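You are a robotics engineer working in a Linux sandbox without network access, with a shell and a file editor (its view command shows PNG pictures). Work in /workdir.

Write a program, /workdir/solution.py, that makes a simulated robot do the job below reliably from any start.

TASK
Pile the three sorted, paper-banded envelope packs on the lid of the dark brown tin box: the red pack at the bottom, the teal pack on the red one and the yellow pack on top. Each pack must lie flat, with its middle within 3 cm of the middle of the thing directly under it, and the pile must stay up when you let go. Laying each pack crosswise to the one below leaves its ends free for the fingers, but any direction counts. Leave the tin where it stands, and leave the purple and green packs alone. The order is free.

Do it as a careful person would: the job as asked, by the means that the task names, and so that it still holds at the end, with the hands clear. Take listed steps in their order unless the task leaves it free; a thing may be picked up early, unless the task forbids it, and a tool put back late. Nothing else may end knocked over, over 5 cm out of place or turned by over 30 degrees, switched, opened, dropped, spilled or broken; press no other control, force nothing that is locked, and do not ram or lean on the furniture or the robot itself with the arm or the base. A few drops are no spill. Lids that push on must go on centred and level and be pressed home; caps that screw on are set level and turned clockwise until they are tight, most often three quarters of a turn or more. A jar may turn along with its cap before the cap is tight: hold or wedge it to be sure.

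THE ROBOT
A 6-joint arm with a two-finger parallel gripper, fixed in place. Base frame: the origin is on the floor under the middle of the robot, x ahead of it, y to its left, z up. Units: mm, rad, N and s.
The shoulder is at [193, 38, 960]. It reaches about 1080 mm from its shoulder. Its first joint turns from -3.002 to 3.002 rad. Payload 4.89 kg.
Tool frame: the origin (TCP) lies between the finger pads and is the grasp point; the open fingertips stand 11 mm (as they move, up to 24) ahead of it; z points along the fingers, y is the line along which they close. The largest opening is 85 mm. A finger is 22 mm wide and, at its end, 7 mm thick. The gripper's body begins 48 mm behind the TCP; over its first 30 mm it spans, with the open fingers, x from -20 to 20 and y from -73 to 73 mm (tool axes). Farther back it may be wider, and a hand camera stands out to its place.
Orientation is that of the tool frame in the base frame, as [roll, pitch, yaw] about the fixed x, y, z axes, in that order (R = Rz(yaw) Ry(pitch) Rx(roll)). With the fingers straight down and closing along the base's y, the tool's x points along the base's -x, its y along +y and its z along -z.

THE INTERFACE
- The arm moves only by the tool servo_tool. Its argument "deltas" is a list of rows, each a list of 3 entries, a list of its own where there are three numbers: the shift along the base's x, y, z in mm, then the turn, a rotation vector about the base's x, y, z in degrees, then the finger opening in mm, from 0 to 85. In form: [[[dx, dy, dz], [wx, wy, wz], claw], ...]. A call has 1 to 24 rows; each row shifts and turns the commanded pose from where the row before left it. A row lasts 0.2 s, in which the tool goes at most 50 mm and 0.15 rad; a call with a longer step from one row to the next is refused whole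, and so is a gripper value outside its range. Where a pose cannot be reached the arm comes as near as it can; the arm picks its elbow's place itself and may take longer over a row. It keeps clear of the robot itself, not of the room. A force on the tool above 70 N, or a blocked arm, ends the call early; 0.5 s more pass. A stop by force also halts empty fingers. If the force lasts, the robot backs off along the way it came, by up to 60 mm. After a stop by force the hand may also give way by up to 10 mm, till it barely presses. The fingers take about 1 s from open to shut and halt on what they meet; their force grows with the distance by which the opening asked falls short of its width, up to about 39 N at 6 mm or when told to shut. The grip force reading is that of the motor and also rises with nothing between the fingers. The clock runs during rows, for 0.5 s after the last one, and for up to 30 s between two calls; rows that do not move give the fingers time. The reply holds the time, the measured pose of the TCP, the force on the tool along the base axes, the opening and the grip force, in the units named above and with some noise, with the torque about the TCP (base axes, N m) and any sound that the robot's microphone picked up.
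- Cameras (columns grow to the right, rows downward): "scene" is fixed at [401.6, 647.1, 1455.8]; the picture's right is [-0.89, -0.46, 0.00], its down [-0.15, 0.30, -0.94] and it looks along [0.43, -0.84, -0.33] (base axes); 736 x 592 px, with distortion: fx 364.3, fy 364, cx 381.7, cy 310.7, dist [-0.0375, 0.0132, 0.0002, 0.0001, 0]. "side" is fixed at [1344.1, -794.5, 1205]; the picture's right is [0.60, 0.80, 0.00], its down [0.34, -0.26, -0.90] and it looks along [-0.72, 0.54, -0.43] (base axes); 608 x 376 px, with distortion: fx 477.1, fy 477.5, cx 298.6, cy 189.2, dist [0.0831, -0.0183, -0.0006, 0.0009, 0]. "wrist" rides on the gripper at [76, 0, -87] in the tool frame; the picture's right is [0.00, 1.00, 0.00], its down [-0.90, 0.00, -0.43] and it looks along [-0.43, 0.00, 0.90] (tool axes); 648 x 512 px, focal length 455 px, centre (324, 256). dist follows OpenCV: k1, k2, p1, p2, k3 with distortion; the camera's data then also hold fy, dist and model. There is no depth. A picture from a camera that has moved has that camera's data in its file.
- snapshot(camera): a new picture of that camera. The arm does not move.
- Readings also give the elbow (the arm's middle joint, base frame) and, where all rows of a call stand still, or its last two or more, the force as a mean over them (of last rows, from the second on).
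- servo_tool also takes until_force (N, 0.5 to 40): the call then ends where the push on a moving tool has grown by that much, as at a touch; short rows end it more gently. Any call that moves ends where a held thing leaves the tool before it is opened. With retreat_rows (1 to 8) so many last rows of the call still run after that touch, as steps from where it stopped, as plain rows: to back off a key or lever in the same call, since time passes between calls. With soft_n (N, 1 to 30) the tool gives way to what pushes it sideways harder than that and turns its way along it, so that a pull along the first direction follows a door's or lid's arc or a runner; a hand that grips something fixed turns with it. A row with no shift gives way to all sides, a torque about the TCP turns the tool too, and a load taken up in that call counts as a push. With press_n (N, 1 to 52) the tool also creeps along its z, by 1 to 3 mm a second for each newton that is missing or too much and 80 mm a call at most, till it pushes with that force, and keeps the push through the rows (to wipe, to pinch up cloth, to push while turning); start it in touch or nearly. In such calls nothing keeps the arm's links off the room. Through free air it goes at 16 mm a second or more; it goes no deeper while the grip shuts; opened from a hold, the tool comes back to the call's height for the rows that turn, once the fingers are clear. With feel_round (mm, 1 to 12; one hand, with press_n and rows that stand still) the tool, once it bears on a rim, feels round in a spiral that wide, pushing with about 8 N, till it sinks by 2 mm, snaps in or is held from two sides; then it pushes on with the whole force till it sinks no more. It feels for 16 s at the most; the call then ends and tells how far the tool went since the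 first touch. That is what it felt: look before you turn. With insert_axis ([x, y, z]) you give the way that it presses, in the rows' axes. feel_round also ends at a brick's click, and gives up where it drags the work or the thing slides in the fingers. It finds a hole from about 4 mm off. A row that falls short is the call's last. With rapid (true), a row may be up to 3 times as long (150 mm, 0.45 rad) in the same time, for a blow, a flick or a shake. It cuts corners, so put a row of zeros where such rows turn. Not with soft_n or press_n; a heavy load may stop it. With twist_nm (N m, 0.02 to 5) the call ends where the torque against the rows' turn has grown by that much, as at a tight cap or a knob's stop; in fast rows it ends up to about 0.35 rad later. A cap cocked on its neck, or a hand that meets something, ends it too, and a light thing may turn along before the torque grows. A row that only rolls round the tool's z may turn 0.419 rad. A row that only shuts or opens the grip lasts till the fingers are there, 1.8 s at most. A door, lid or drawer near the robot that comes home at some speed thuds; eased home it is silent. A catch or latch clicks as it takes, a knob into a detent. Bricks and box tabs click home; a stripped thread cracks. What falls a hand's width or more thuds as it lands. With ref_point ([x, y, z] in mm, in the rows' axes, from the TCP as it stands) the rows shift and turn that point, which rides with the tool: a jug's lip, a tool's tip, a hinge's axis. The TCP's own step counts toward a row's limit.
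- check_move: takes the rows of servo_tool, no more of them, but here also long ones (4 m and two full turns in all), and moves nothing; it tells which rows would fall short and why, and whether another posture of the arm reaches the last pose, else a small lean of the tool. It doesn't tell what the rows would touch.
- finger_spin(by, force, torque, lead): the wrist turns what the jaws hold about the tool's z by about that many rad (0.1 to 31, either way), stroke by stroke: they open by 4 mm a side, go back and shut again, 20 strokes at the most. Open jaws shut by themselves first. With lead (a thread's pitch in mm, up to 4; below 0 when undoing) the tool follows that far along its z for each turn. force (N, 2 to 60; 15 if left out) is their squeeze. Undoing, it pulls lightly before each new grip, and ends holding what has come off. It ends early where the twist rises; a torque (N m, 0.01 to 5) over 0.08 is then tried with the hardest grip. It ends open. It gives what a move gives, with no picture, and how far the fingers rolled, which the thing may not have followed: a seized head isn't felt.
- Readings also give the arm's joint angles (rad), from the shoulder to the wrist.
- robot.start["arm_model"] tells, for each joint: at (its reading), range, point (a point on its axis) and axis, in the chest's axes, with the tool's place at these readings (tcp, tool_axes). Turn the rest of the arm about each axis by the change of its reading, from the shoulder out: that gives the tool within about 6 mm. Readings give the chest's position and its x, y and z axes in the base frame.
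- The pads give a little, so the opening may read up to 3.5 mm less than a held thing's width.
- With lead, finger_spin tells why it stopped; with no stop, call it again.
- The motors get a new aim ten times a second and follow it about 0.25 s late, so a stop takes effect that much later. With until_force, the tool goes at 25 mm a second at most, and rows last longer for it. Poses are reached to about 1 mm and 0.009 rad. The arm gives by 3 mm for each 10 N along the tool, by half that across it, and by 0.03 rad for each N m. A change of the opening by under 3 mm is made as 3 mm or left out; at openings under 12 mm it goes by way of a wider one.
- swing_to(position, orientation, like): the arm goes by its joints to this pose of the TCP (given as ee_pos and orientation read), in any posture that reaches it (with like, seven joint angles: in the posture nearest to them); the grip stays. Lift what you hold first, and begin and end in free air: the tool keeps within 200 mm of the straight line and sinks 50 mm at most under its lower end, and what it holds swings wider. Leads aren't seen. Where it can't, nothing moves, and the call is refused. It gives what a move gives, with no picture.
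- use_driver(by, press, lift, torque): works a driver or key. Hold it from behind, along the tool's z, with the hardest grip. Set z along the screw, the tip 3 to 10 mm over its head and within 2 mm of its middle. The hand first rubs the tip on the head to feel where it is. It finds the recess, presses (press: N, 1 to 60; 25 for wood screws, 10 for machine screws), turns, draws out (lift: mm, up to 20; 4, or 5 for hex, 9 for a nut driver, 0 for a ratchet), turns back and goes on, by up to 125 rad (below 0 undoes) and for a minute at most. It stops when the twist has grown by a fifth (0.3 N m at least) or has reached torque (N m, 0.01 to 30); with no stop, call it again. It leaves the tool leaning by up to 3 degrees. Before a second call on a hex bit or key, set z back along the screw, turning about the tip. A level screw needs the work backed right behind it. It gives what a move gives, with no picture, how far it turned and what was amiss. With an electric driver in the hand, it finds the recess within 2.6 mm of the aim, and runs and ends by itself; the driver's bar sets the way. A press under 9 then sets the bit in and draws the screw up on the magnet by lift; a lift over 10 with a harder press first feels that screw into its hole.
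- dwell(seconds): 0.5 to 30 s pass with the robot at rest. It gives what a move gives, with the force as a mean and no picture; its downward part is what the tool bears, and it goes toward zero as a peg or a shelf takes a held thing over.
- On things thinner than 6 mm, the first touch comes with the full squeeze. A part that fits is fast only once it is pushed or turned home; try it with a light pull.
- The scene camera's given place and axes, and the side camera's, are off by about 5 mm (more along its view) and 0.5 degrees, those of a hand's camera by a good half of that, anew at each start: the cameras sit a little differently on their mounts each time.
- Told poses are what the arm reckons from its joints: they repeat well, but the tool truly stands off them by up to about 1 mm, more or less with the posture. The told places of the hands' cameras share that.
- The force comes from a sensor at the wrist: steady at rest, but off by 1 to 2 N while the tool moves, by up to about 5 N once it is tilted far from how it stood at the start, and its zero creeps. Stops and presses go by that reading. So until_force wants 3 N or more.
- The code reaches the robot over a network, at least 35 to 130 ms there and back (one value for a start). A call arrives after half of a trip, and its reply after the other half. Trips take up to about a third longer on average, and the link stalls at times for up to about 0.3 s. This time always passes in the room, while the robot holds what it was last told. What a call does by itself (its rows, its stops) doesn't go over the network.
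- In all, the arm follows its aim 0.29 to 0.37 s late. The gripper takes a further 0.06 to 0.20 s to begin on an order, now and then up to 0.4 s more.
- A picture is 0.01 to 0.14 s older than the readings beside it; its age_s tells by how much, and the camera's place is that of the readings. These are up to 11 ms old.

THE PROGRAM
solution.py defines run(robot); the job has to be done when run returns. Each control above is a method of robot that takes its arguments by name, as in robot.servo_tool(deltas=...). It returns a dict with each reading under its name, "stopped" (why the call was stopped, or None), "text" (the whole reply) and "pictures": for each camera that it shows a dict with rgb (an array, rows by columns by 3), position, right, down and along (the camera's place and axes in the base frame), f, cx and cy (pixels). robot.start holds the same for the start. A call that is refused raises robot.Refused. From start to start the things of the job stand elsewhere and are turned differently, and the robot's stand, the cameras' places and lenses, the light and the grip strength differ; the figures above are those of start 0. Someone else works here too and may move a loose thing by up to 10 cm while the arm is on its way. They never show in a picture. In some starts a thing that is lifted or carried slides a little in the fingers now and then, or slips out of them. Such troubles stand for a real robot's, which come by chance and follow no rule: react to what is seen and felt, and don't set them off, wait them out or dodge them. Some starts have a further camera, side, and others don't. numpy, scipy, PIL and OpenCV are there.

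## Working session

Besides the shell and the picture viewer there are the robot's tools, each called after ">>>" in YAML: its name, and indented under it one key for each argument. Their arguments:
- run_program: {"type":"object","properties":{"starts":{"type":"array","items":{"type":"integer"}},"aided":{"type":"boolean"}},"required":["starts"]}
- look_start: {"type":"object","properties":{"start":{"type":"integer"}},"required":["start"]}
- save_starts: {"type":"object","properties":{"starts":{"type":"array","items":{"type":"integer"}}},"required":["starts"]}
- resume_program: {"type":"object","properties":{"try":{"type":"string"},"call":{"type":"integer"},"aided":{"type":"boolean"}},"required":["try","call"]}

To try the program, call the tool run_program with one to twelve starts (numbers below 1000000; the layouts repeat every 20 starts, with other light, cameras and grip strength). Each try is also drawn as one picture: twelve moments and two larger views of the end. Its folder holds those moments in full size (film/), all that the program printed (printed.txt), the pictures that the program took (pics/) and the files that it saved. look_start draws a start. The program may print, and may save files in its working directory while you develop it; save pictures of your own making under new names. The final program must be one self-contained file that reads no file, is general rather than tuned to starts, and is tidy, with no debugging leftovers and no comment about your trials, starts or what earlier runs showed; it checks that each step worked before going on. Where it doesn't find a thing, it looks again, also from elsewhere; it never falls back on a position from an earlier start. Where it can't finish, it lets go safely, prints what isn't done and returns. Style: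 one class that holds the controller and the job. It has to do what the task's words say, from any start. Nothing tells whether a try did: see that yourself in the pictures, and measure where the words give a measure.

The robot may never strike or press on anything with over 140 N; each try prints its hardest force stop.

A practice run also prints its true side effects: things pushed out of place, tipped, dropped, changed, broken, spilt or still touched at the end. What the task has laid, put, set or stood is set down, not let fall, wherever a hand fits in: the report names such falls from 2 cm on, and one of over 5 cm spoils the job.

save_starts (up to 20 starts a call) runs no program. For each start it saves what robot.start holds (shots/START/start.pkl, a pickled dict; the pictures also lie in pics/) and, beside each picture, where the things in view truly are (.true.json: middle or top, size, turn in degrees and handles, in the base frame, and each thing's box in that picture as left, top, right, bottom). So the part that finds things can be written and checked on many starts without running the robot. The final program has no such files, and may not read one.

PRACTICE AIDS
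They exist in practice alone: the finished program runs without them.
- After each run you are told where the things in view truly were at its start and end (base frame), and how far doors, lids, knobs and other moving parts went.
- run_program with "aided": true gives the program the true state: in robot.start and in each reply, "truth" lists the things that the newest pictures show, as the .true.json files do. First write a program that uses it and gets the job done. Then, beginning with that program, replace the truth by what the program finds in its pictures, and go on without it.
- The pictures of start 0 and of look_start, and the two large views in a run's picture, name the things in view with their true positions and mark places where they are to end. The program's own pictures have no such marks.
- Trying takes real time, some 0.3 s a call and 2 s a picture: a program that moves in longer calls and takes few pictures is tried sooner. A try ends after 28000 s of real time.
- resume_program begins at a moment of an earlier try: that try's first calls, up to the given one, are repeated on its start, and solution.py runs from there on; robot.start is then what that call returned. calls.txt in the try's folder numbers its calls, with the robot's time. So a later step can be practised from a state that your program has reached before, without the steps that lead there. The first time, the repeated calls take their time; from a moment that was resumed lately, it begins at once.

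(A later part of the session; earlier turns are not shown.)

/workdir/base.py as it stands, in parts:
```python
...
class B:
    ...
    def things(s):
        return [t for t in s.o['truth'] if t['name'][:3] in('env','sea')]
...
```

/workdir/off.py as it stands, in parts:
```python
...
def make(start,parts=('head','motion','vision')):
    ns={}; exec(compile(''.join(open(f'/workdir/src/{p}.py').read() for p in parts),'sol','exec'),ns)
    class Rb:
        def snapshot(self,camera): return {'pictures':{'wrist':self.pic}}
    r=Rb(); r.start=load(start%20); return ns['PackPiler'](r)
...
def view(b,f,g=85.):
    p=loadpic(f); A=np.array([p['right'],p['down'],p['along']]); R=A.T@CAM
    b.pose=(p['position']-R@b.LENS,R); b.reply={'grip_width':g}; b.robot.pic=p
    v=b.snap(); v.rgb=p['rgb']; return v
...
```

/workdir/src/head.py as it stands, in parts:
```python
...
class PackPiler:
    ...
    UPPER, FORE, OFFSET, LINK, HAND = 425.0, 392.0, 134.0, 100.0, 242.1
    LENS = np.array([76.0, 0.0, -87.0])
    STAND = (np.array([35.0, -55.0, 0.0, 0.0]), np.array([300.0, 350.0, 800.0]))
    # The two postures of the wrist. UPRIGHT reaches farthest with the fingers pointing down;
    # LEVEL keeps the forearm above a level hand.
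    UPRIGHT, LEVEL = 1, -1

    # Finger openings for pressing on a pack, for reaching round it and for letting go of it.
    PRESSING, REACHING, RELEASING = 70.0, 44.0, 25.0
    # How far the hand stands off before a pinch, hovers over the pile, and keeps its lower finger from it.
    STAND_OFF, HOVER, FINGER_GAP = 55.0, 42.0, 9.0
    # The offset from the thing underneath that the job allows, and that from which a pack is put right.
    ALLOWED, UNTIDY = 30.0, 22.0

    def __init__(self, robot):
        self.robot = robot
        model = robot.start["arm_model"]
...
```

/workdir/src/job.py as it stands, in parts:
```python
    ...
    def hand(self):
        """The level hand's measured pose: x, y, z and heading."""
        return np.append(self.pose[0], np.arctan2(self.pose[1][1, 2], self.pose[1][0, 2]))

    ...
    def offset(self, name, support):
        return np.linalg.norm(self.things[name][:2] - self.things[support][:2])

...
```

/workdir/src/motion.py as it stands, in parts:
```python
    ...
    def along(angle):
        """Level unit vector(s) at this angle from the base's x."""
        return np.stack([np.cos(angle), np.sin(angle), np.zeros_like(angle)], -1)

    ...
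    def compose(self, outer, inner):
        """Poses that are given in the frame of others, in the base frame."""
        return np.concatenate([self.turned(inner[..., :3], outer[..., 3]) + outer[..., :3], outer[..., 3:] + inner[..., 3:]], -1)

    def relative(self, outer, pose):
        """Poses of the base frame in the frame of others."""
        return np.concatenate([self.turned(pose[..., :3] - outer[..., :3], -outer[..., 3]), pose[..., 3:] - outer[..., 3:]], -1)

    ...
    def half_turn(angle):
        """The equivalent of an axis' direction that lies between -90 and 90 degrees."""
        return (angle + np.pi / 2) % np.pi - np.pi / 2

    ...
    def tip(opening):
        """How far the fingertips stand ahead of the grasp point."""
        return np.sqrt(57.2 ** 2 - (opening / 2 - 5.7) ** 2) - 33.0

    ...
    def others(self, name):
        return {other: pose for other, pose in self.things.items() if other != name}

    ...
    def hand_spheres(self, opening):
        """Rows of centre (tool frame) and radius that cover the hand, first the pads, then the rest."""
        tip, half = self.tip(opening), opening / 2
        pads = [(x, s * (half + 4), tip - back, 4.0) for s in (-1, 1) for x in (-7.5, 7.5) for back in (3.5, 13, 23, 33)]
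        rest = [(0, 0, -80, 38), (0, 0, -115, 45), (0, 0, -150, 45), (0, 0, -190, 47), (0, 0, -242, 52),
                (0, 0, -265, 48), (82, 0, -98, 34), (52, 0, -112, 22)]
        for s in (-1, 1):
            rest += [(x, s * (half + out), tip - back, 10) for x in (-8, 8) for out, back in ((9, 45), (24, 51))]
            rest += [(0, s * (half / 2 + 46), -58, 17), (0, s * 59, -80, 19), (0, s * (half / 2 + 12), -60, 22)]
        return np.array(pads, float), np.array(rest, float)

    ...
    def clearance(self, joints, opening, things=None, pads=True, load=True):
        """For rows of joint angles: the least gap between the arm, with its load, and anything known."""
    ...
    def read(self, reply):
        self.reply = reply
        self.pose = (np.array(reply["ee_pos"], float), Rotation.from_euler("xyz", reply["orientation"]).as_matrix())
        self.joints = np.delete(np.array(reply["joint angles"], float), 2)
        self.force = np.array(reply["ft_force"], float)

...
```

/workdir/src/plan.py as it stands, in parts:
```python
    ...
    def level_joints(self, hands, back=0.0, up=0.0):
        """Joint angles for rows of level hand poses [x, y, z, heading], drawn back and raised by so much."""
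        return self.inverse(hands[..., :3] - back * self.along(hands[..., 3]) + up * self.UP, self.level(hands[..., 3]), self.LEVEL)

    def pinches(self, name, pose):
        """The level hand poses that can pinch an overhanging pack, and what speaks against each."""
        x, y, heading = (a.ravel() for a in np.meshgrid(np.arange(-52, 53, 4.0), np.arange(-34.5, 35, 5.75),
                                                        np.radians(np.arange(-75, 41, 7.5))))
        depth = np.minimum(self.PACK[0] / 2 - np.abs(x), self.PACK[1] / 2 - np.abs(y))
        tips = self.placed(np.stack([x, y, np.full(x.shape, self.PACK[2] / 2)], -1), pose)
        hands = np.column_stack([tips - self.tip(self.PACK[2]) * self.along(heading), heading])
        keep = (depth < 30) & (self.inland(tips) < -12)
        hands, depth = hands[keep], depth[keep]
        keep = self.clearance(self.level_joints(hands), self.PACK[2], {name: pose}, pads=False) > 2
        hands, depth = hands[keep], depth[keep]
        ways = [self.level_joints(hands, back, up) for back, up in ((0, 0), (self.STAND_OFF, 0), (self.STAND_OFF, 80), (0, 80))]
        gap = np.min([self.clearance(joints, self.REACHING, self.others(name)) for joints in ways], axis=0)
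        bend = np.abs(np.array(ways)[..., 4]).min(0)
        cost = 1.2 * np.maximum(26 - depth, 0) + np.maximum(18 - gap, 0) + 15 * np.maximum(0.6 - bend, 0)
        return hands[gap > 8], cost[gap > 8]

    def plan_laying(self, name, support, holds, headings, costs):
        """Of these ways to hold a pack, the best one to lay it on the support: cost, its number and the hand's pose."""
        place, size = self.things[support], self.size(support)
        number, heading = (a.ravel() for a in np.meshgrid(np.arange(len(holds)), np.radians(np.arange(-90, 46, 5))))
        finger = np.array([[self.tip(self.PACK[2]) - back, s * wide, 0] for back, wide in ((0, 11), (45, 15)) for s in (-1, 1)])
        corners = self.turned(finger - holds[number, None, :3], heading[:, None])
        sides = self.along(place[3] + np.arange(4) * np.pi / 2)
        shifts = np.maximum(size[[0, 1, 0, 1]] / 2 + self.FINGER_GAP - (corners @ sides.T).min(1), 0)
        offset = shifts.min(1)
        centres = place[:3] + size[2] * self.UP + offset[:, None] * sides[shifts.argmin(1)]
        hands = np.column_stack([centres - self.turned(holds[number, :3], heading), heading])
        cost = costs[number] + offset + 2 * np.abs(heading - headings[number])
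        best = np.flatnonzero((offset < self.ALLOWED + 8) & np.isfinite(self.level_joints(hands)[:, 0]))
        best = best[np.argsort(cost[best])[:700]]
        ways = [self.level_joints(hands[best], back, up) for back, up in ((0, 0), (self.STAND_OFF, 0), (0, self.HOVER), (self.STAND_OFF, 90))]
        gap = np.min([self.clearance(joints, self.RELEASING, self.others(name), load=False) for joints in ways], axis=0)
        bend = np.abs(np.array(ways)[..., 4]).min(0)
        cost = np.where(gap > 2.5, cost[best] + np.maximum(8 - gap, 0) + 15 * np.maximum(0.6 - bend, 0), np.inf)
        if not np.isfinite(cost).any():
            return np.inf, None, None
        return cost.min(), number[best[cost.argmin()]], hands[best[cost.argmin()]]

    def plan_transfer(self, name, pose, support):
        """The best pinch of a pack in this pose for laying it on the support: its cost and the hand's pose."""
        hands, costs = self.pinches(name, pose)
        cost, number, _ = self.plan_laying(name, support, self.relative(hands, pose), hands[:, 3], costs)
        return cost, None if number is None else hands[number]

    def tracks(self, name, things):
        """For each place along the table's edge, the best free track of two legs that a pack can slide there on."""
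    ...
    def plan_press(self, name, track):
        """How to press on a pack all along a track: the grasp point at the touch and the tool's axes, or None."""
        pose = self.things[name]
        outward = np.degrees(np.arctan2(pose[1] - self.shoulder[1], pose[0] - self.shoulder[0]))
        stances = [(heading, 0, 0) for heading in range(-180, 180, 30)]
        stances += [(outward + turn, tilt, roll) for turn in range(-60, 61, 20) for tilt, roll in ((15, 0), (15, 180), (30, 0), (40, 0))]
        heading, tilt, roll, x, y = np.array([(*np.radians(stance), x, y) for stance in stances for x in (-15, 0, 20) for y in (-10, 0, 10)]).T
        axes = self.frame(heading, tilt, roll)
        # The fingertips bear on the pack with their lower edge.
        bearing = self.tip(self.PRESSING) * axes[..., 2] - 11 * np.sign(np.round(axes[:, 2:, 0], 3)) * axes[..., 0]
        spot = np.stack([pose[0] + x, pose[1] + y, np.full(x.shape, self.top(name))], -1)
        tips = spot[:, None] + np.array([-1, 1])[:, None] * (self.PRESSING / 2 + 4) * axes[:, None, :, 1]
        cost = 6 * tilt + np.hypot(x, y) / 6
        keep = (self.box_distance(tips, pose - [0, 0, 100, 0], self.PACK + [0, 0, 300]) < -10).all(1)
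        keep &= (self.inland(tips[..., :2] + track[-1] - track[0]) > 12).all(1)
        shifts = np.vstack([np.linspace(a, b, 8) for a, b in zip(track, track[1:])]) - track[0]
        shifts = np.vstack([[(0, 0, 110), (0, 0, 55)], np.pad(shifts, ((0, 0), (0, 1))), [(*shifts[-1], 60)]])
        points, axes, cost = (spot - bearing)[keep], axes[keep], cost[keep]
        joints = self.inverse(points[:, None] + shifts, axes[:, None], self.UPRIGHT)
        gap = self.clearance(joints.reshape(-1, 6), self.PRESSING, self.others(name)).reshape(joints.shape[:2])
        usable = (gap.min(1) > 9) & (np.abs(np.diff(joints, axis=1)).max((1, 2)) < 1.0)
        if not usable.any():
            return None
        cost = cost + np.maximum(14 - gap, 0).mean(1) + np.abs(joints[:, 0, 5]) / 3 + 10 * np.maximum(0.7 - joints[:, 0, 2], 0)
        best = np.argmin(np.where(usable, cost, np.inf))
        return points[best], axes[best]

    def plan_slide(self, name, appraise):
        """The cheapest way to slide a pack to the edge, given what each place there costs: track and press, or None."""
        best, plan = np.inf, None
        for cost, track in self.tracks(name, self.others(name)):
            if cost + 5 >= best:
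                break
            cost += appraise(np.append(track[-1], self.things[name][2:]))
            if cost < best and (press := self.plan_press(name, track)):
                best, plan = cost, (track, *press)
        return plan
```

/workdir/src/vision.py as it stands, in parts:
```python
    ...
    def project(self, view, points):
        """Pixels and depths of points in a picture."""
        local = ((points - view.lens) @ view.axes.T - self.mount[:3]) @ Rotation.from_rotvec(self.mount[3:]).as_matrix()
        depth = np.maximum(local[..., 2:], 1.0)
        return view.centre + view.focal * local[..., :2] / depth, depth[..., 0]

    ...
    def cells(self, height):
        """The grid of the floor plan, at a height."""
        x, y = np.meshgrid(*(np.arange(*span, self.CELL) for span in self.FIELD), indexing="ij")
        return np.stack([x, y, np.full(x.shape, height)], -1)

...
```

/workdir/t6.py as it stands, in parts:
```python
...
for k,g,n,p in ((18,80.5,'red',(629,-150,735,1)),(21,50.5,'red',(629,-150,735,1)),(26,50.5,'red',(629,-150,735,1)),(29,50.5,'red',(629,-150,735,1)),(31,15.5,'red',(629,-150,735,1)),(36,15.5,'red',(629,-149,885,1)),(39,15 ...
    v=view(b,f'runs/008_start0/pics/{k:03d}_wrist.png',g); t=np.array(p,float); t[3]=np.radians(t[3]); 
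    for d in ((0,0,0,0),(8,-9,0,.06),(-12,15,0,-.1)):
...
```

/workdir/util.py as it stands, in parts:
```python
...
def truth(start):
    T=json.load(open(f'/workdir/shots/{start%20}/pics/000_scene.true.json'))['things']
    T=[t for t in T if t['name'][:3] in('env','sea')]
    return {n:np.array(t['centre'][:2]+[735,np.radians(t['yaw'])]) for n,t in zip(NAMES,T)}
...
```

```bash
cd /workdir && ls src && sed -i 's/(540, -480, 1190, 163)/(540, -480, 1190, 197)/' src/head.py && grep -n LOOKOUTS src/head.py && cat > t8.py <<'E'
from off import *
import sys,off
np.set_printoptions(precision=0,suppress=True,linewidth=220)
ALL=('head','motion','vision','look','plan','job')
EDGE={i:548. for i in (3,10,12,14,18)}
for s in eval(sys.argv[1]):
    b=make(s,ALL); b.things=truth(s); b.edge=(EDGE.get(s,597.),0.); b.basket=np.array([b.edge[0]+403,245.])
    c=b.cells(735.); b.clutter=((np.linalg.norm(c[...,:2]-b.basket,axis=-1)<125)|(c[...,0]>1090)|(c[...,1]<-800)|(c[...,1]>480)).astype('u1')
    sup='tin'; print('LAYOUT',s,'tin',b.things['tin'][:2],round(np.degrees(b.things['tin'][3])))
    for n in b.ORDER:
        t0=time.time(); plan=b.plan_slide(n,lambda p:b.plan_transfer(n,p,sup)[0])
        if plan is None: print('  ',n,'NO PLAN',b.things[n][:2],len(b.tracks(n,b.others(n)))); break
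        tr,pt,ax=plan; b.things[n][:2]=tr[-1]; cost,hand=b.plan_transfer(n,b.things[n],sup)
        hold=b.relative(hand,b.things[n]); c2,_,lay=b.plan_laying(n,sup,hold[None],hand[3:],np.zeros(1))
        tipl=b.relative(b.things[n],np.append(hand[:3]+24*b.along(hand[3]),0))[:2]
        gap=b.clearance(b.level_joints(lay),25,b.others(n))[0]
        b.things[n]=b.compose(lay,hold)
        print('  ',n,*tr,'tilt %.0f'%np.degrees(np.arccos(-ax[2,2])),'| pinch h %.0f'%np.degrees(hand[3]),'tip',tipl,'cost %.1f'%cost,'| lay h %.0f'%np.degrees(lay[3]),'rel yaw %.0f'%np.degrees(b.half_turn(b.things[n][3]-b.things[sup][3])),'off %.1f gap %.1f'%(b.offset(n,sup),gap),'t %.1f'%(time.time()-t0)); sup=n
E
(python3 t8.py 'range(0,10)' > v/p1.txt 2>&1 &) ; python3 t8.py 'range(10,20)' > v/p2.txt 2>&1; sleep 15; cat v/p1.txt v/p2.txt
```

```text
collect.py
head.py
job.py
look.py
motion.py
plan.py
probe.py
vision.py
33:    LOOKOUTS = np.array([(540, -480, 1190, 197), (680, -300, 1100, -110), (620, -150, 1190, 180), (680, -50, 1140, 110), (620, 170, 1190, 180)], float)
LAYOUT 0 tin [ 800. -364.] -111
   red [ 905. -206.] [ 825. -166.] [ 624. -131.] tilt 0 | pinch h -30 tip [-48.  29.] cost 4.8 | lay h -20 rel yaw -59 off 3.2 gap 8.9 t 0.8
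   teal [ 729. -634.] [ 729. -634.] [ 624. -609.] tilt 15 | pinch h -22 tip [-52.  35.] cost 17.6 | lay h -65 rel yaw -53 off 5.1 gap 3.5 t 2.5
   yellow [834.  47.] [834.  47.] [624.  47.] tilt 0 | pinch h -22 tip [-52. -34.] cost 22.1 | lay h -5 rel yaw 60 off 10.9 gap 3.5 t 5.6
LAYOUT 1 tin [ 865. -192.] -129
   red [863.  87.] [863.  87.] [624.  12.] tilt 15 | pinch h -30 tip [-48.  29.] cost 4.8 | lay h -40 rel yaw -61 off 3.3 gap 8.9 t 0.4
   teal [ 728. -370.] [ 728. -370.] [ 624. -395.] tilt 0 | pinch h -38 tip [-52. -34.] cost 24.9 | lay h 5 rel yaw 52 off 12.9 gap 3.5 t 5.9
   yellow [675. 259.] [675. 259.] [624. 259.] tilt 0 | pinch h 30 tip [-52. -35.] cost 16.0 | lay h -45 rel yaw 63 off 2.9 gap 3.5 t 5.0
LAYOUT 2 tin [ 725. -379.] -19
   red [ 833. -182.] [ 833. -182.] [ 624. -182.] tilt 0 | pinch h -53 tip [-52.  35.] cost 15.2 | lay h 45 rel yaw -63 off 1.9 gap 10.0 t 1.7
   teal [ 747. -601.] [ 747. -601.] [ 624. -601.] tilt 15 | pinch h -45 tip [-52.  35.] cost 18.0 | lay h -10 rel yaw -63 off 5.8 gap 3.5 t 2.1
   yellow [805. -11.] [805. -11.] [624. -11.] tilt 0 | pinch h -38 tip [-52.  35.] cost 13.4 | lay h -55 rel yaw -52 off 2.2 gap 3.5 t 5.4
LAYOUT 3 tin [ 621. -253.] -90
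   red [680. -57.] [680. -57.] [575. -82.] tilt 0 | pinch h -45 tip [-52.  35.] cost 7.8 | lay h -15 rel yaw -60 off 0.0 gap 10.1 t 1.1
   teal [ 815. -336.] [ 775. -416.] [ 575. -511.] tilt 0 | pinch h -38 tip [-52.  35.] cost 13.5 | lay h -60 rel yaw -52 off 2.2 gap 3.5 t 3.1
   yellow [652. 190.] [652. 190.] [575. 190.] tilt 0 | pinch h 0 tip [-52.  34.] cost 22.3 | lay h -60 rel yaw -38 off 14.2 gap 9.5 t 3.4
LAYOUT 4 tin [ 811. -349.] -153
   red [ 868. -177.] [ 868. -177.] [ 624. -227.] tilt 0 | pinch h -53 tip [-52.  35.] cost 6.4 | lay h -65 rel yaw -39 off 0.0 gap 9.3 t 0.9
   teal [ 787. -615.] [ 787. -615.] [ 624. -590.] tilt 30 | pinch h -15 tip [-52.  35.] cost 22.9 | lay h -65 rel yaw -38 off 12.2 gap 10.2 t 3.4
   yellow [672. -62.] [672. -62.] [624. -62.] tilt 0 | pinch h -30 tip [-52. -34.] cost 22.8 | lay h -25 rel yaw 55 off 12.1 gap 3.5 t 6.4
LAYOUT 5 tin [ 886. -216.] -162
   red [753. -74.] [753. -74.] [624. -49.] tilt 0 | pinch h -22 tip [-52.  35.] cost 7.3 | lay h -55 rel yaw -51 off 0.1 gap 9.7 t 2.0
   teal [ 651. -317.] [ 651. -317.] [ 624. -367.] tilt 0 | pinch h -22 tip [-52. -34.] cost 22.4 | lay h 5 rel yaw 60 off 10.9 gap 3.5 t 6.5
   yellow [737. 204.] [737. 204.] [624. 129.] tilt 0 | pinch h -22 tip [-52.  35.] cost 15.3 | lay h -55 rel yaw -60 off 3.7 gap 3.5 t 6.3
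LAYOUT 6 tin [ 898. -356.] -168
   red [ 814. -198.] [ 734. -238.] [ 624. -223.] tilt 0 | pinch h -38 tip [-52.  35.] cost 8.7 | lay h -65 rel yaw -39 off 1.8 gap 9.5 t 2.5
   teal [ 850. -671.] [ 850. -671.] [ 624. -671.] tilt 40 | pinch h -30 tip [-52. -34.] cost 23.4 | lay h 0 rel yaw 57 off 11.9 gap 3.5 t 4.9
   yellow [661. -67.] [661. -67.] [624. -67.] tilt 0 | pinch h -38 tip [-52.  35.] cost 13.5 | lay h -60 rel yaw -52 off 2.2 gap 3.5 t 5.0
LAYOUT 7 tin [829. -87.] 145
   red [730.  89.] [730.  89.] [624.  64.] tilt 0 | pinch h -22 tip [-52. -34.] cost 12.3 | lay h 5 rel yaw 62 off 5.4 gap 10.2 t 1.7
   teal [ 848. -265.] [ 848. -265.] [ 624. -415.] tilt 0 | pinch h -22 tip [-52.  35.] cost 17.1 | lay h -45 rel yaw -50 off 5.8 gap 3.5 t 5.4
   yellow [747. 225.] [747. 225.] [624. 225.] tilt 0 | pinch h 22 tip [-52.  34.] cost 22.0 | lay h -45 rel yaw -45 off 13.5 gap 7.9 t 5.6
LAYOUT 8 tin [ 729. -352.] 32
   red [ 795. -145.] [ 795. -145.] [ 624. -120.] tilt 0 | pinch h -30 tip [-48.  29.] cost 5.7 | lay h -55 rel yaw -57 off 3.7 gap 9.0 t 1.5
   teal [ 672. -582.] [ 672. -582.] [ 624. -582.] tilt 0 | pinch h -53 tip [-52.  35.] cost 23.9 | lay h 45 rel yaw -57 off 5.9 gap 3.5 t 2.0
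   yellow [686.  66.] [686.  66.] [624.  -9.] tilt 0 | pinch h -38 tip [-52.  35.] cost 18.6 | lay h -10 rel yaw -70 off 7.1 gap 3.5 t 5.4
LAYOUT 9 tin [ 723. -242.] -40
   red [866. -35.] [866. -35.] [624.  15.] tilt 0 | pinch h -22 tip [-52. -34.] cost 12.4 | lay h -5 rel yaw 57 off 5.6 gap 10.1 t 1.7
   teal [ 770. -439.] [ 770. -439.] [ 624. -439.] tilt 0 | pinch h -22 tip [-52.  35.] cost 16.3 | lay h -60 rel yaw -55 off 4.5 gap 3.5 t 2.9
   yellow [723. 204.] [723. 204.] [624. 204.] tilt 0 | pinch h -22 tip [-52. -34.] cost 23.0 | lay h -5 rel yaw 55 off 11.4 gap 3.5 t 4.0
LAYOUT 10 tin [ 879. -245.] -170
   red [772. -51.] [772. -51.] [575.  24.] tilt 0 | pinch h -22 tip [-52.  35.] cost 10.2 | lay h -55 rel yaw -42 off 3.1 gap 10.0 t 1.4
   teal [ 700. -311.] [ 700. -311.] [ 575. -436.] tilt 0 | pinch h -30 tip [-52. -34.] cost 23.2 | lay h -5 rel yaw 57 off 11.9 gap 3.5 t 4.7
   yellow [691. 205.] [691. 205.] [575. 105.] tilt 0 | pinch h -22 tip [-52.  35.] cost 15.2 | lay h -60 rel yaw -62 off 3.4 gap 3.5 t 4.6
LAYOUT 11 tin [ 825. -246.] -160
   red [705. -49.] [705. -49.] [624. -49.] tilt 0 | pinch h -30 tip [-52.  35.] cost 7.0 | lay h -60 rel yaw -50 off 0.0 gap 10.5 t 1.9
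   teal [ 949. -433.] [ 949. -433.] [ 624. -433.] tilt 40 | pinch h -22 tip [-52. -34.] cost 23.1 | lay h 0 rel yaw 52 off 11.8 gap 3.5 t 4.7
   yellow NO PLAN [902.  68.] 32
LAYOUT 12 tin [ 750. -357.] 162
   red [ 661. -192.] [ 621. -152.] [575. -42.] tilt 0 | pinch h -38 tip [-52. -34.] cost 15.6 | lay h -10 rel yaw 45 off 8.6 gap 8.3 t 3.2
   teal [ 655. -508.] [ 655. -508.] [ 575. -508.] tilt 0 | pinch h -38 tip [-52.  35.] cost 14.1 | lay h -65 rel yaw -55 off 2.6 gap 3.5 t 2.4
   yellow [765.  34.] [765.  34.] [575. 184.] tilt 0 | pinch h 0 tip [-52.  34.] cost 22.6 | lay h -65 rel yaw -38 off 14.2 gap 7.9 t 4.5
LAYOUT 13 tin [ 713. -451.] 159
   red [ 813. -266.] [ 813. -266.] [ 624. -291.] tilt 0 | pinch h 38 tip [-52.  23.] cost 25.2 | lay h -55 rel yaw -72 off 11.5 gap 10.1 t 0.9
   teal [ 673. -679.] [ 673. -679.] [ 624. -679.] tilt 15 | pinch h -45 tip [-52.  35.] cost 16.0 | lay h -15 rel yaw -57 off 4.5 gap 3.5 t 1.7
   yellow [709. -81.] [709. -81.] [624. -81.] tilt 0 | pinch h -38 tip [-52.  35.] cost 13.5 | lay h -60 rel yaw -52 off 2.2 gap 3.5 t 5.4
LAYOUT 14 tin [ 774. -161.] 24
   red [662.  -7.] [662.  -7.] [575.  43.] tilt 0 | pinch h -22 tip [-52.  35.] cost 7.0 | lay h -50 rel yaw -52 off 0.0 gap 9.8 t 1.9
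   teal [ 702. -317.] [ 702. -317.] [ 575. -442.] tilt 0 | pinch h -30 tip [-52. -34.] cost 23.4 | lay h 0 rel yaw 57 off 11.9 gap 3.5 t 5.5
   yellow NO PLAN [850.  98.] 25
LAYOUT 15 tin [859. -91.] -77
   red [796.  66.] [796.  66.] [624.  91.] tilt 0 | pinch h -22 tip [-48.  29.] cost 6.3 | lay h 15 rel yaw -66 off 3.8 gap 9.0 t 1.3
   teal [ 920. -383.] [ 920. -383.] [ 624. -433.] tilt 15 | pinch h -30 tip [-52.  35.] cost 14.7 | lay h -45 rel yaw -52 off 3.7 gap 3.5 t 6.2
   yellow [768. 234.] [768. 234.] [624. 234.] tilt 15 | pinch h 15 tip [-52.  34.] cost 22.5 | lay h -40 rel yaw -40 off 14.6 gap 8.2 t 7.0
LAYOUT 16 tin [ 672. -399.] 127
   red [ 828. -127.] [ 748. -167.] [ 624. -177.] tilt 0 | pinch h -38 tip [-52.  35.] cost 11.5 | lay h 45 rel yaw -45 off 0.0 gap 9.8 t 1.0
   teal [ 843. -506.] [ 763. -586.] [ 624. -581.] tilt 15 | pinch h -38 tip [-52.  35.] cost 15.4 | lay h -15 rel yaw -60 off 3.7 gap 3.5 t 2.4
   yellow [722.   7.] [722.   7.] [624.   7.] tilt 0 | pinch h -30 tip [-52.  35.] cost 14.3 | lay h -65 rel yaw -58 off 2.6 gap 3.5 t 5.1
LAYOUT 17 tin [ 818. -186.] -32
   red [724. -29.] [724. -29.] [624.  21.] tilt 0 | pinch h -22 tip [-52. -34.] cost 12.4 | lay h 5 rel yaw 60 off 5.5 gap 10.1 t 2.3
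   teal [ 855. -350.] [ 855. -350.] [ 624. -450.] tilt 15 | pinch h -30 tip [-52.  35.] cost 15.1 | lay h -55 rel yaw -53 off 3.7 gap 3.5 t 4.0
   yellow [733. 251.] [733. 251.] [624. 251.] tilt 0 | pinch h 15 tip [-52.  34.] cost 22.9 | lay h -50 rel yaw -40 off 14.6 gap 8.2 t 5.2
LAYOUT 18 tin [ 852. -370.] 110
   red [ 663. -262.] [ 663. -262.] [ 575. -262.] tilt 0 | pinch h -53 tip [-52.  35.] cost 8.6 | lay h 0 rel yaw -58 off 0.4 gap 9.8 t 1.7
   teal [ 741. -527.] [ 741. -527.] [ 575. -527.] tilt 0 | pinch h -38 tip [-52.  35.] cost 13.2 | lay h -40 rel yaw -55 off 2.6 gap 3.5 t 3.6
   yellow [ 830. -154.] [ 830. -154.] [575. -29.] tilt 0 | pinch h -30 tip [-52.  35.] cost 21.0 | lay h -65 rel yaw -33 off 12.5 gap 6.8 t 8.0
LAYOUT 19 tin [ 797. -145.] -28
   red [711.  71.] [711.  71.] [624.  71.] tilt 0 | pinch h -22 tip [-52. -34.] cost 12.8 | lay h 5 rel yaw 56 off 5.8 gap 10.0 t 2.3
   teal [ 738. -292.] [ 738. -292.] [ 624. -417.] tilt 15 | pinch h -22 tip [-52.  35.] cost 16.0 | lay h -50 rel yaw -55 off 4.5 gap 3.5 t 3.5
   yellow [740. 339.] [740. 339.] [624. 289.] tilt 0 | pinch h -15 tip [-52. -34.] cost 23.3 | lay h 5 rel yaw 48 off 12.1 gap 3.5 t 4.6
```

```bash
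cd /workdir && cat > t9.py <<'E'
from off import *
b=make(0); b.mount[0]=1e-3; ims=[]
for k,g in ((57,26.),(36,15.5)):
    v=view(b,f'runs/008_start0/pics/{k:03d}_wrist.png',g)
    m=cv2.resize(np.ascontiguousarray((255*(v.rgb/255.)**.45).astype('u1'))[260:,250:510],None,fx=3,fy=3,interpolation=cv2.INTER_CUBIC)
    P=lambda pts:((b.project(v,b.pose[0]+np.array(pts,float)@b.pose[1].T)[0]-[250,260]+.5)*3).astype('i4')
    t=b.tip(g)
    for back in (0,10,20,30,40,50):
        cv2.polylines(m,[P([(11,g/2,t-back),(11,g/2+30,t-back)])],False,(0,255,0),1); cv2.putText(m,str(back),tuple(P([(11,g/2+30,t-back)])[0]),0,.5,(0,255,0))
    for o in (0,8,16,24): cv2.polylines(m,[P([(11,g/2+o,t),(11,g/2+o,t-55)])],False,(255,255,0),1)
    ims.append(m)
cv2.imwrite('v/a.png',np.hstack(ims)[...,::-1])
E
python3 t9.py
```

```text
Traceback (most recent call last):
  File "/workdir/t9.py", line 4, in <module>
    v=view(b,f'runs/008_start0/pics/{k:03d}_wrist.png',g)
  File "/workdir/off.py", line 13, in view
    v=b.snap(); v.rgb=p['rgb']; return v
  File "sol", line 347, in snap
  File "sol", line 267, in rest
  File "sol", line 242, in follow
AttributeError: 'Rb' object has no attribute 'servo_tool'
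```

View /workdir/v/a.png

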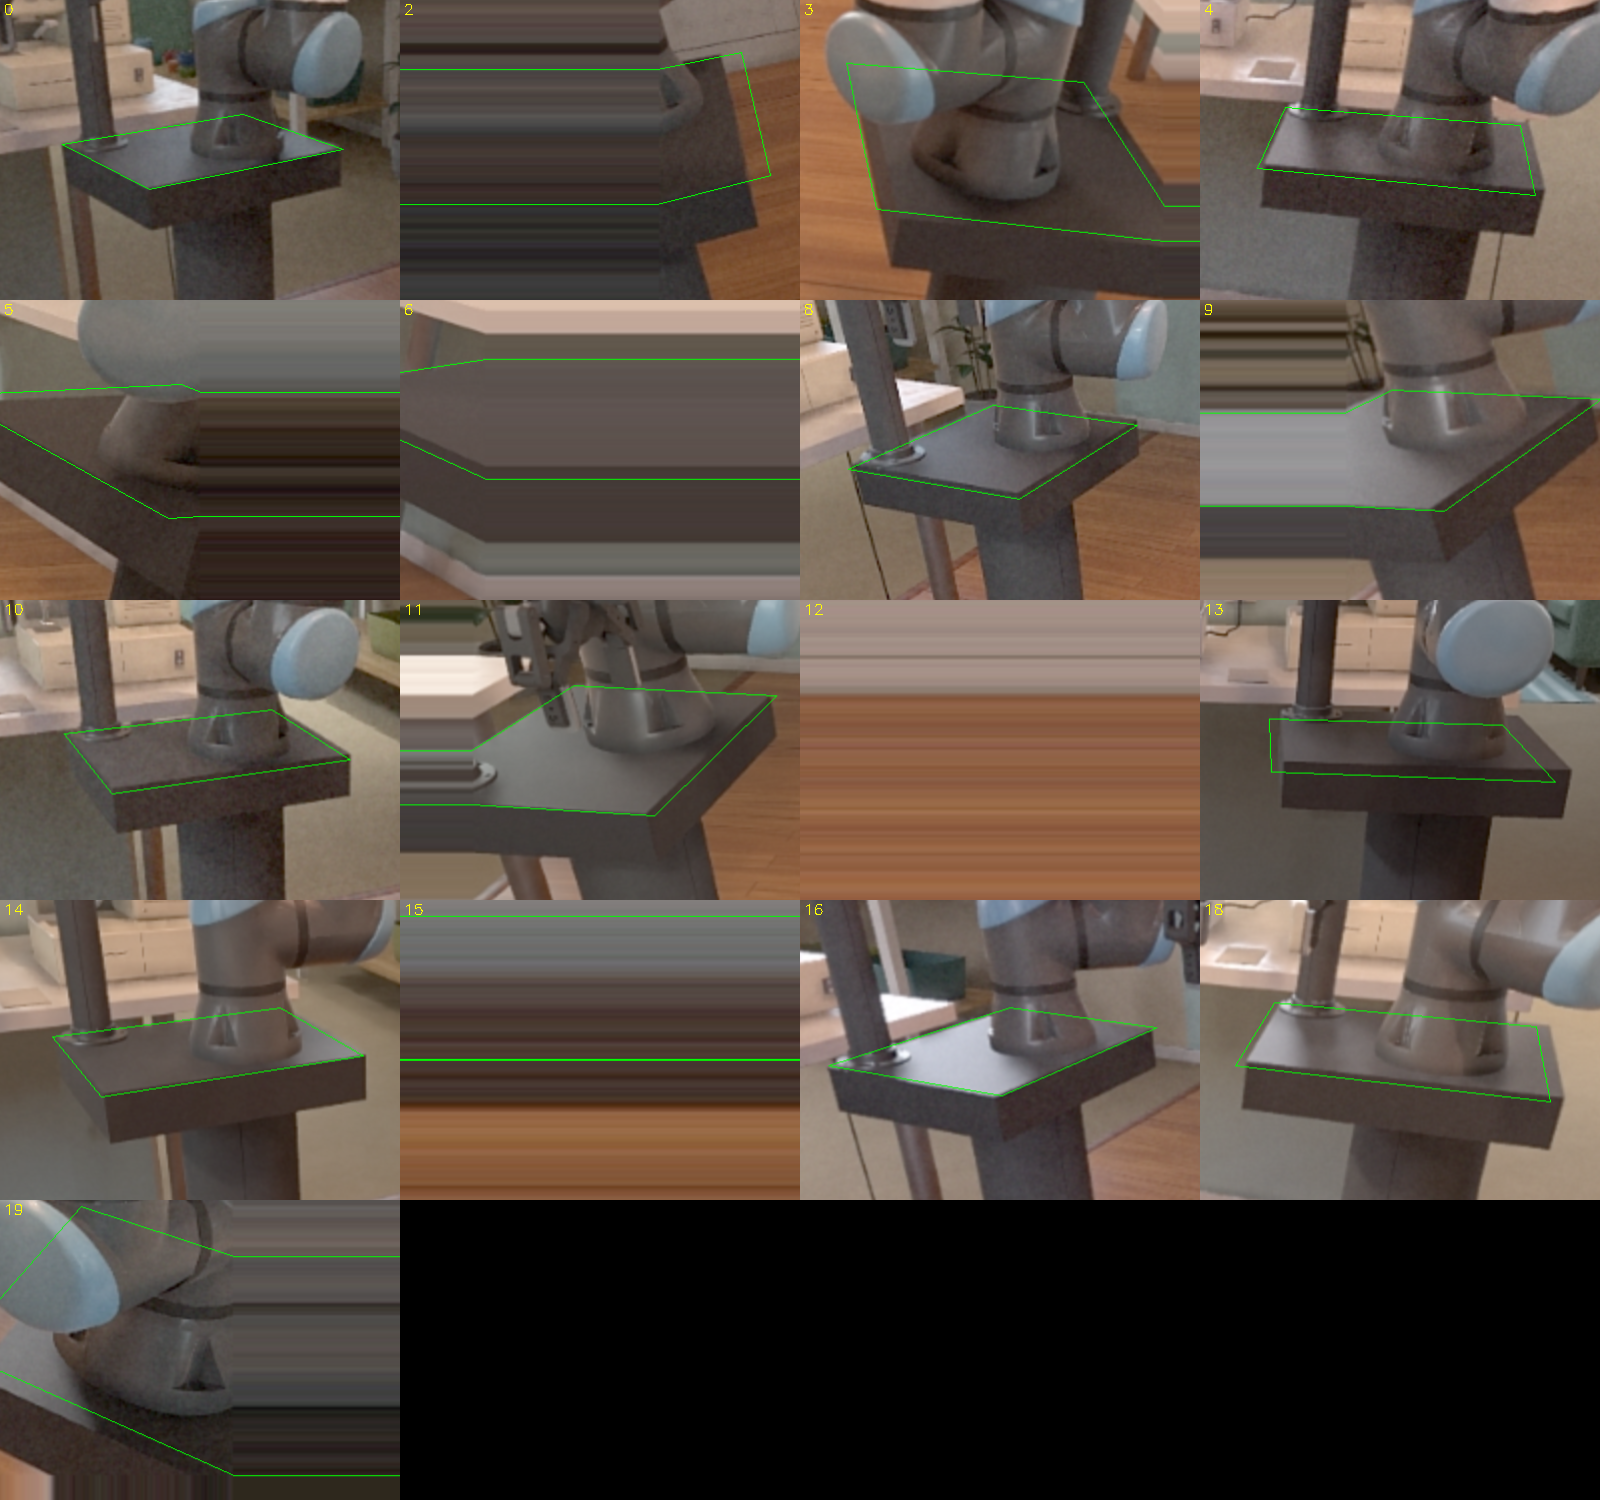

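```bash
cd /workdir && sed -i "s/    v=b.snap(); v.rgb/    b.rest=lambda *a:True; v=b.snap(); v.rgb/" off.py && python3 t9.py
```

```text
(no output)
```

View /workdir/v/a.png

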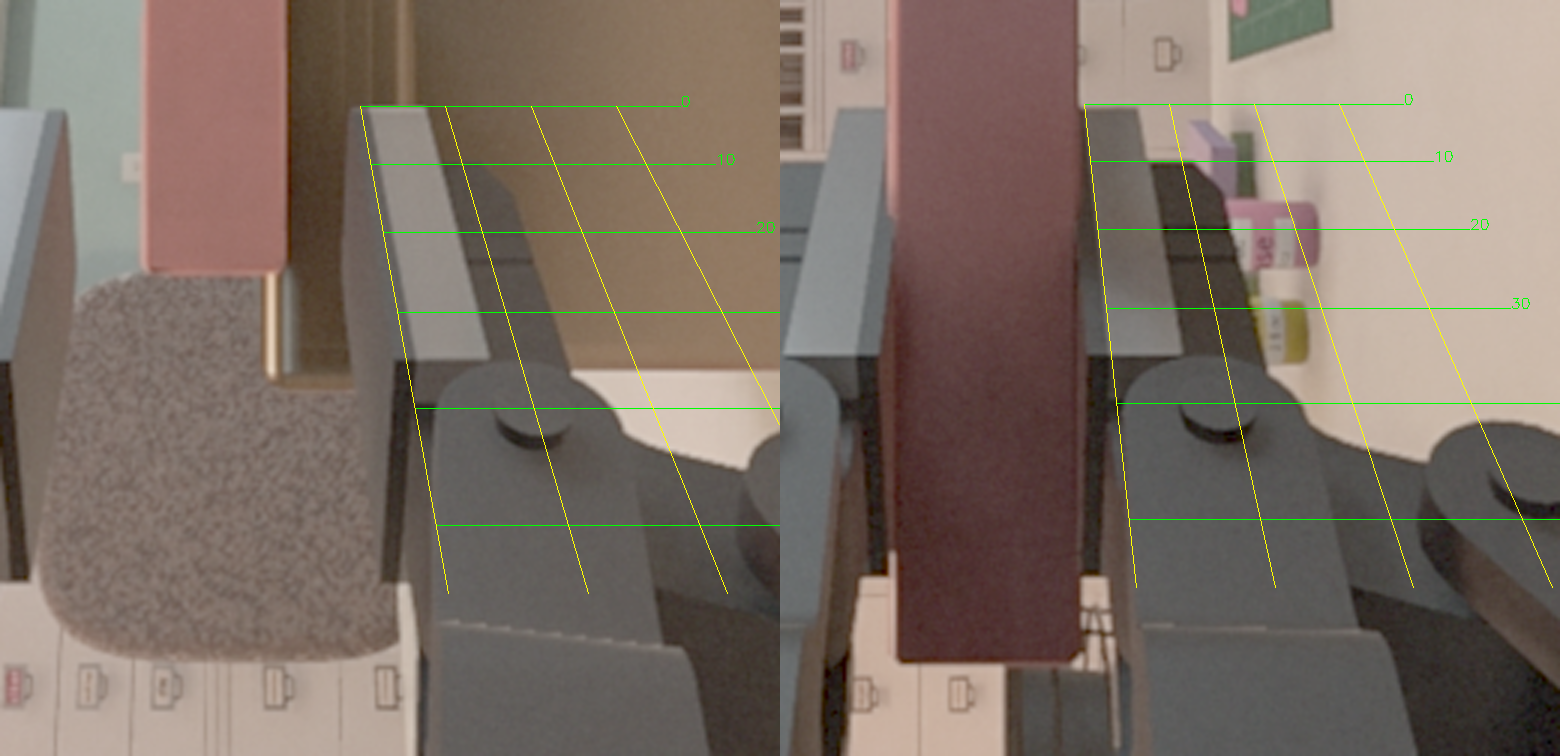

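```bash
cd /workdir && python3 - <<'E'
s=open('src/motion.py').read()
s=s.replace('''        pads = [(x, s * (half + 4), tip - back, 4.0) for s in (-1, 1) for x in (-7.5, 7.5) for back in (3.5, 13, 23, 33)]
''','''        pads = [(side * x, s * (half + out), tip - back, radius) for s in (-1, 1) for side in (-1, 1) for x, out, back, radius in (
            (8, 3.3, 3, 3.5), (8, 3.3, 11, 3.5), (8, 3.3, 22, 3.5), (4, 9, 16, 4.5), (4, 9, 24, 4.5), (7, 8, 33, 6))]
''')
open('src/motion.py','w').write(s)
s=open('src/plan.py').read()
s=s.replace("cost = costs[number] + offset + 2 * np.abs","cost = costs[number] + 0.4 * offset + np.maximum(offset - 11, 0) + 2 * np.abs")
s=s.replace("((15, 0), (15, 180), (30, 0), (40, 0))","((15, 0), (15, 180), (30, 0), (28, 180), (40, 0))").replace("range(-60, 61, 20)","range(-80, 81, 20)")
s=s.replace("np.arange(-52, 53, 4.0), np.arange(-34.5, 35, 5.75)","np.arange(-52, 53, 3.25), np.arange(-34.5, 35, 3.45)")
s=s.replace("keep = (depth < 30)","keep = (depth < 28)")
s=s.replace("best = best[np.argsort(cost[best])[:700]]","best = best[np.argsort(cost[best])[:1500]]")
s=s.replace("if cost + 5 >= best:","if cost + 8 >= best:")
open('src/plan.py','w').write(s)
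s=open('src/head.py').read()
s=s.replace("70.0, 44.0, 25.0","70.0, 44.0, 24.0")
open('src/head.py','w').write(s)
E
(python3 t8.py '(0,1,2,3,7)' > v/p1.txt 2>&1 &) ; python3 t8.py '(11,13,14,18,19)' > v/p2.txt 2>&1; sleep 15; cat v/p1.txt v/p2.txt
```

```text
LAYOUT 0 tin [ 800. -364.] -111
   red [ 905. -206.] [ 785. -166.] [ 624. -156.] tilt 0 | pinch h -38 tip [-49.  31.] cost 3.7 | lay h -25 rel yaw -56 off 2.0 gap 9.1 t 0.7
   teal [ 729. -634.] [ 729. -634.] [ 624. -634.] tilt 15 | pinch h -45 tip [-52.  35.] cost 11.1 | lay h -65 rel yaw -32 off 9.8 gap 7.2 t 4.8
   yellow [834.  47.] [834.  47.] [624. 147.] tilt 0 | pinch h 0 tip [-52.  34.] cost 12.8 | lay h -65 rel yaw -45 off 11.1 gap 10.0 t 14.1
LAYOUT 1 tin [ 865. -192.] -129
   red [863.  87.] [863.  87.] [624.  12.] tilt 28 | pinch h -30 tip [-49.  31.] cost 3.0 | lay h -40 rel yaw -61 off 1.5 gap 8.9 t 1.0
   teal [ 728. -370.] [ 728. -370.] [ 624. -370.] tilt 0 | pinch h -22 tip [-52. -34.] cost 21.4 | lay h 10 rel yaw 42 off 14.3 gap 3.4 t 13.9
   yellow [675. 259.] [675. 259.] [624. 259.] tilt 0 | pinch h 0 tip [-52.  34.] cost 16.5 | lay h -55 rel yaw -88 off 11.5 gap 4.5 t 10.0
LAYOUT 2 tin [ 725. -379.] -19
   red [ 833. -182.] [ 833. -182.] [ 624. -157.] tilt 0 | pinch h -38 tip [-52. -34.] cost 10.5 | lay h -10 rel yaw 47 off 8.4 gap 9.0 t 2.2
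   teal [ 747. -601.] [ 747. -601.] [ 624. -576.] tilt 15 | pinch h -22 tip [-49.  31.] cost 11.1 | lay h -70 rel yaw -75 off 10.8 gap 4.7 t 5.2
   yellow [805. -11.] [805. -11.] [624.  14.] tilt 0 | pinch h -22 tip [-52. -34.] cost 15.2 | lay h -15 rel yaw 55 off 11.4 gap 3.9 t 10.0
LAYOUT 3 tin [ 621. -253.] -90
   red [680. -57.] [680. -57.] [575. -57.] tilt 0 | pinch h -38 tip [-49.  31.] cost 5.9 | lay h -20 rel yaw -72 off 6.9 gap 9.7 t 0.5
   teal [ 815. -336.] [ 775. -416.] [ 575. -511.] tilt 0 | pinch h -30 tip [-52.  35.] cost 15.9 | lay h -45 rel yaw -32 off 12.5 gap 4.7 t 8.2
   yellow [652. 190.] [652. 190.] [575. 215.] tilt 0 | pinch h 7 tip [-52.  34.] cost 13.0 | lay h -55 rel yaw -48 off 11.3 gap 10.0 t 8.2
LAYOUT 7 tin [829. -87.] 145
   red [730.  89.] [730.  89.] [624.  64.] tilt 0 | pinch h -22 tip [-49. -31.] cost 7.0 | lay h 0 rel yaw 57 off 10.2 gap 9.9 t 1.2
   teal [ 848. -265.] [ 848. -265.] [ 624. -415.] tilt 0 | pinch h -22 tip [-52.  35.] cost 13.5 | lay h -40 rel yaw -40 off 9.7 gap 4.7 t 10.1
   yellow [747. 225.] [747. 225.] [624. 225.] tilt 0 | pinch h 30 tip [-52.  34.] cost 14.2 | lay h -45 rel yaw -57 off 11.9 gap 8.7 t 8.4
LAYOUT 11 tin [ 825. -246.] -160
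   red [705. -49.] [705. -49.] [624. -49.] tilt 0 | pinch h -30 tip [-49.  31.] cost 4.6 | lay h -60 rel yaw -50 off 3.6 gap 9.3 t 1.1
   teal [ 949. -433.] [ 949. -433.] [ 624. -508.] tilt 28 | pinch h 38 tip [-52.  34.] cost 19.8 | lay h -40 rel yaw -48 off 13.7 gap 8.2 t 10.8
   yellow NO PLAN [902.  68.] 32
LAYOUT 13 tin [ 713. -451.] 159
   red [ 813. -266.] [ 813. -266.] [ 624. -291.] tilt 0 | pinch h 38 tip [-52.  24.] cost 18.3 | lay h -55 rel yaw -72 off 11.1 gap 9.9 t 1.5
   teal [ 673. -679.] [ 673. -679.] [ 624. -679.] tilt 15 | pinch h -30 tip [-49.  31.] cost 10.1 | lay h -15 rel yaw -73 off 11.1 gap 4.7 t 3.3
   yellow [709. -81.] [709. -81.] [624.  44.] tilt 0 | pinch h -15 tip [-49.  31.] cost 11.8 | lay h -75 rel yaw -75 off 9.4 gap 4.0 t 9.3
LAYOUT 14 tin [ 774. -161.] 24
   red [662.  -7.] [662.  -7.] [575.  -7.] tilt 0 | pinch h -30 tip [-49.  31.] cost 5.1 | lay h -50 rel yaw -44 off 5.8 gap 9.6 t 0.5
   teal [ 702. -317.] [ 702. -317.] [ 575. -367.] tilt 0 | pinch h 38 tip [-52.  34.] cost 17.7 | lay h -40 rel yaw -58 off 12.4 gap 8.2 t 8.7
   yellow NO PLAN [850.  98.] 25
LAYOUT 18 tin [ 852. -370.] 110
   red [ 663. -262.] [ 663. -262.] [ 575. -262.] tilt 0 | pinch h -53 tip [-52.  35.] cost 8.3 | lay h -5 rel yaw -63 off 1.6 gap 9.8 t 1.0
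   teal [ 741. -527.] [ 741. -527.] [ 575. -527.] tilt 0 | pinch h -30 tip [-52.  35.] cost 13.0 | lay h -20 rel yaw -38 off 9.7 gap 4.7 t 7.4
   yellow [ 830. -154.] [ 830. -154.] [575. -29.] tilt 0 | pinch h -30 tip [-49.  31.] cost 7.7 | lay h -65 rel yaw -45 off 10.9 gap 9.5 t 2.6
LAYOUT 19 tin [ 797. -145.] -28
   red [711.  71.] [711.  71.] [624.  71.] tilt 0 | pinch h -22 tip [-49. -31.] cost 7.2 | lay h 5 rel yaw 56 off 10.5 gap 9.8 t 1.3
   teal [ 738. -292.] [ 738. -292.] [ 624. -292.] tilt 15 | pinch h -45 tip [-52.  35.] cost 14.0 | lay h -50 rel yaw -32 off 9.8 gap 4.0 t 7.7
   yellow [740. 339.] [740. 339.] [624. 339.] tilt 0 | pinch h 7 tip [-52.  34.] cost 12.0 | lay h -50 rel yaw -52 off 10.0 gap 10.0 t 6.2
```

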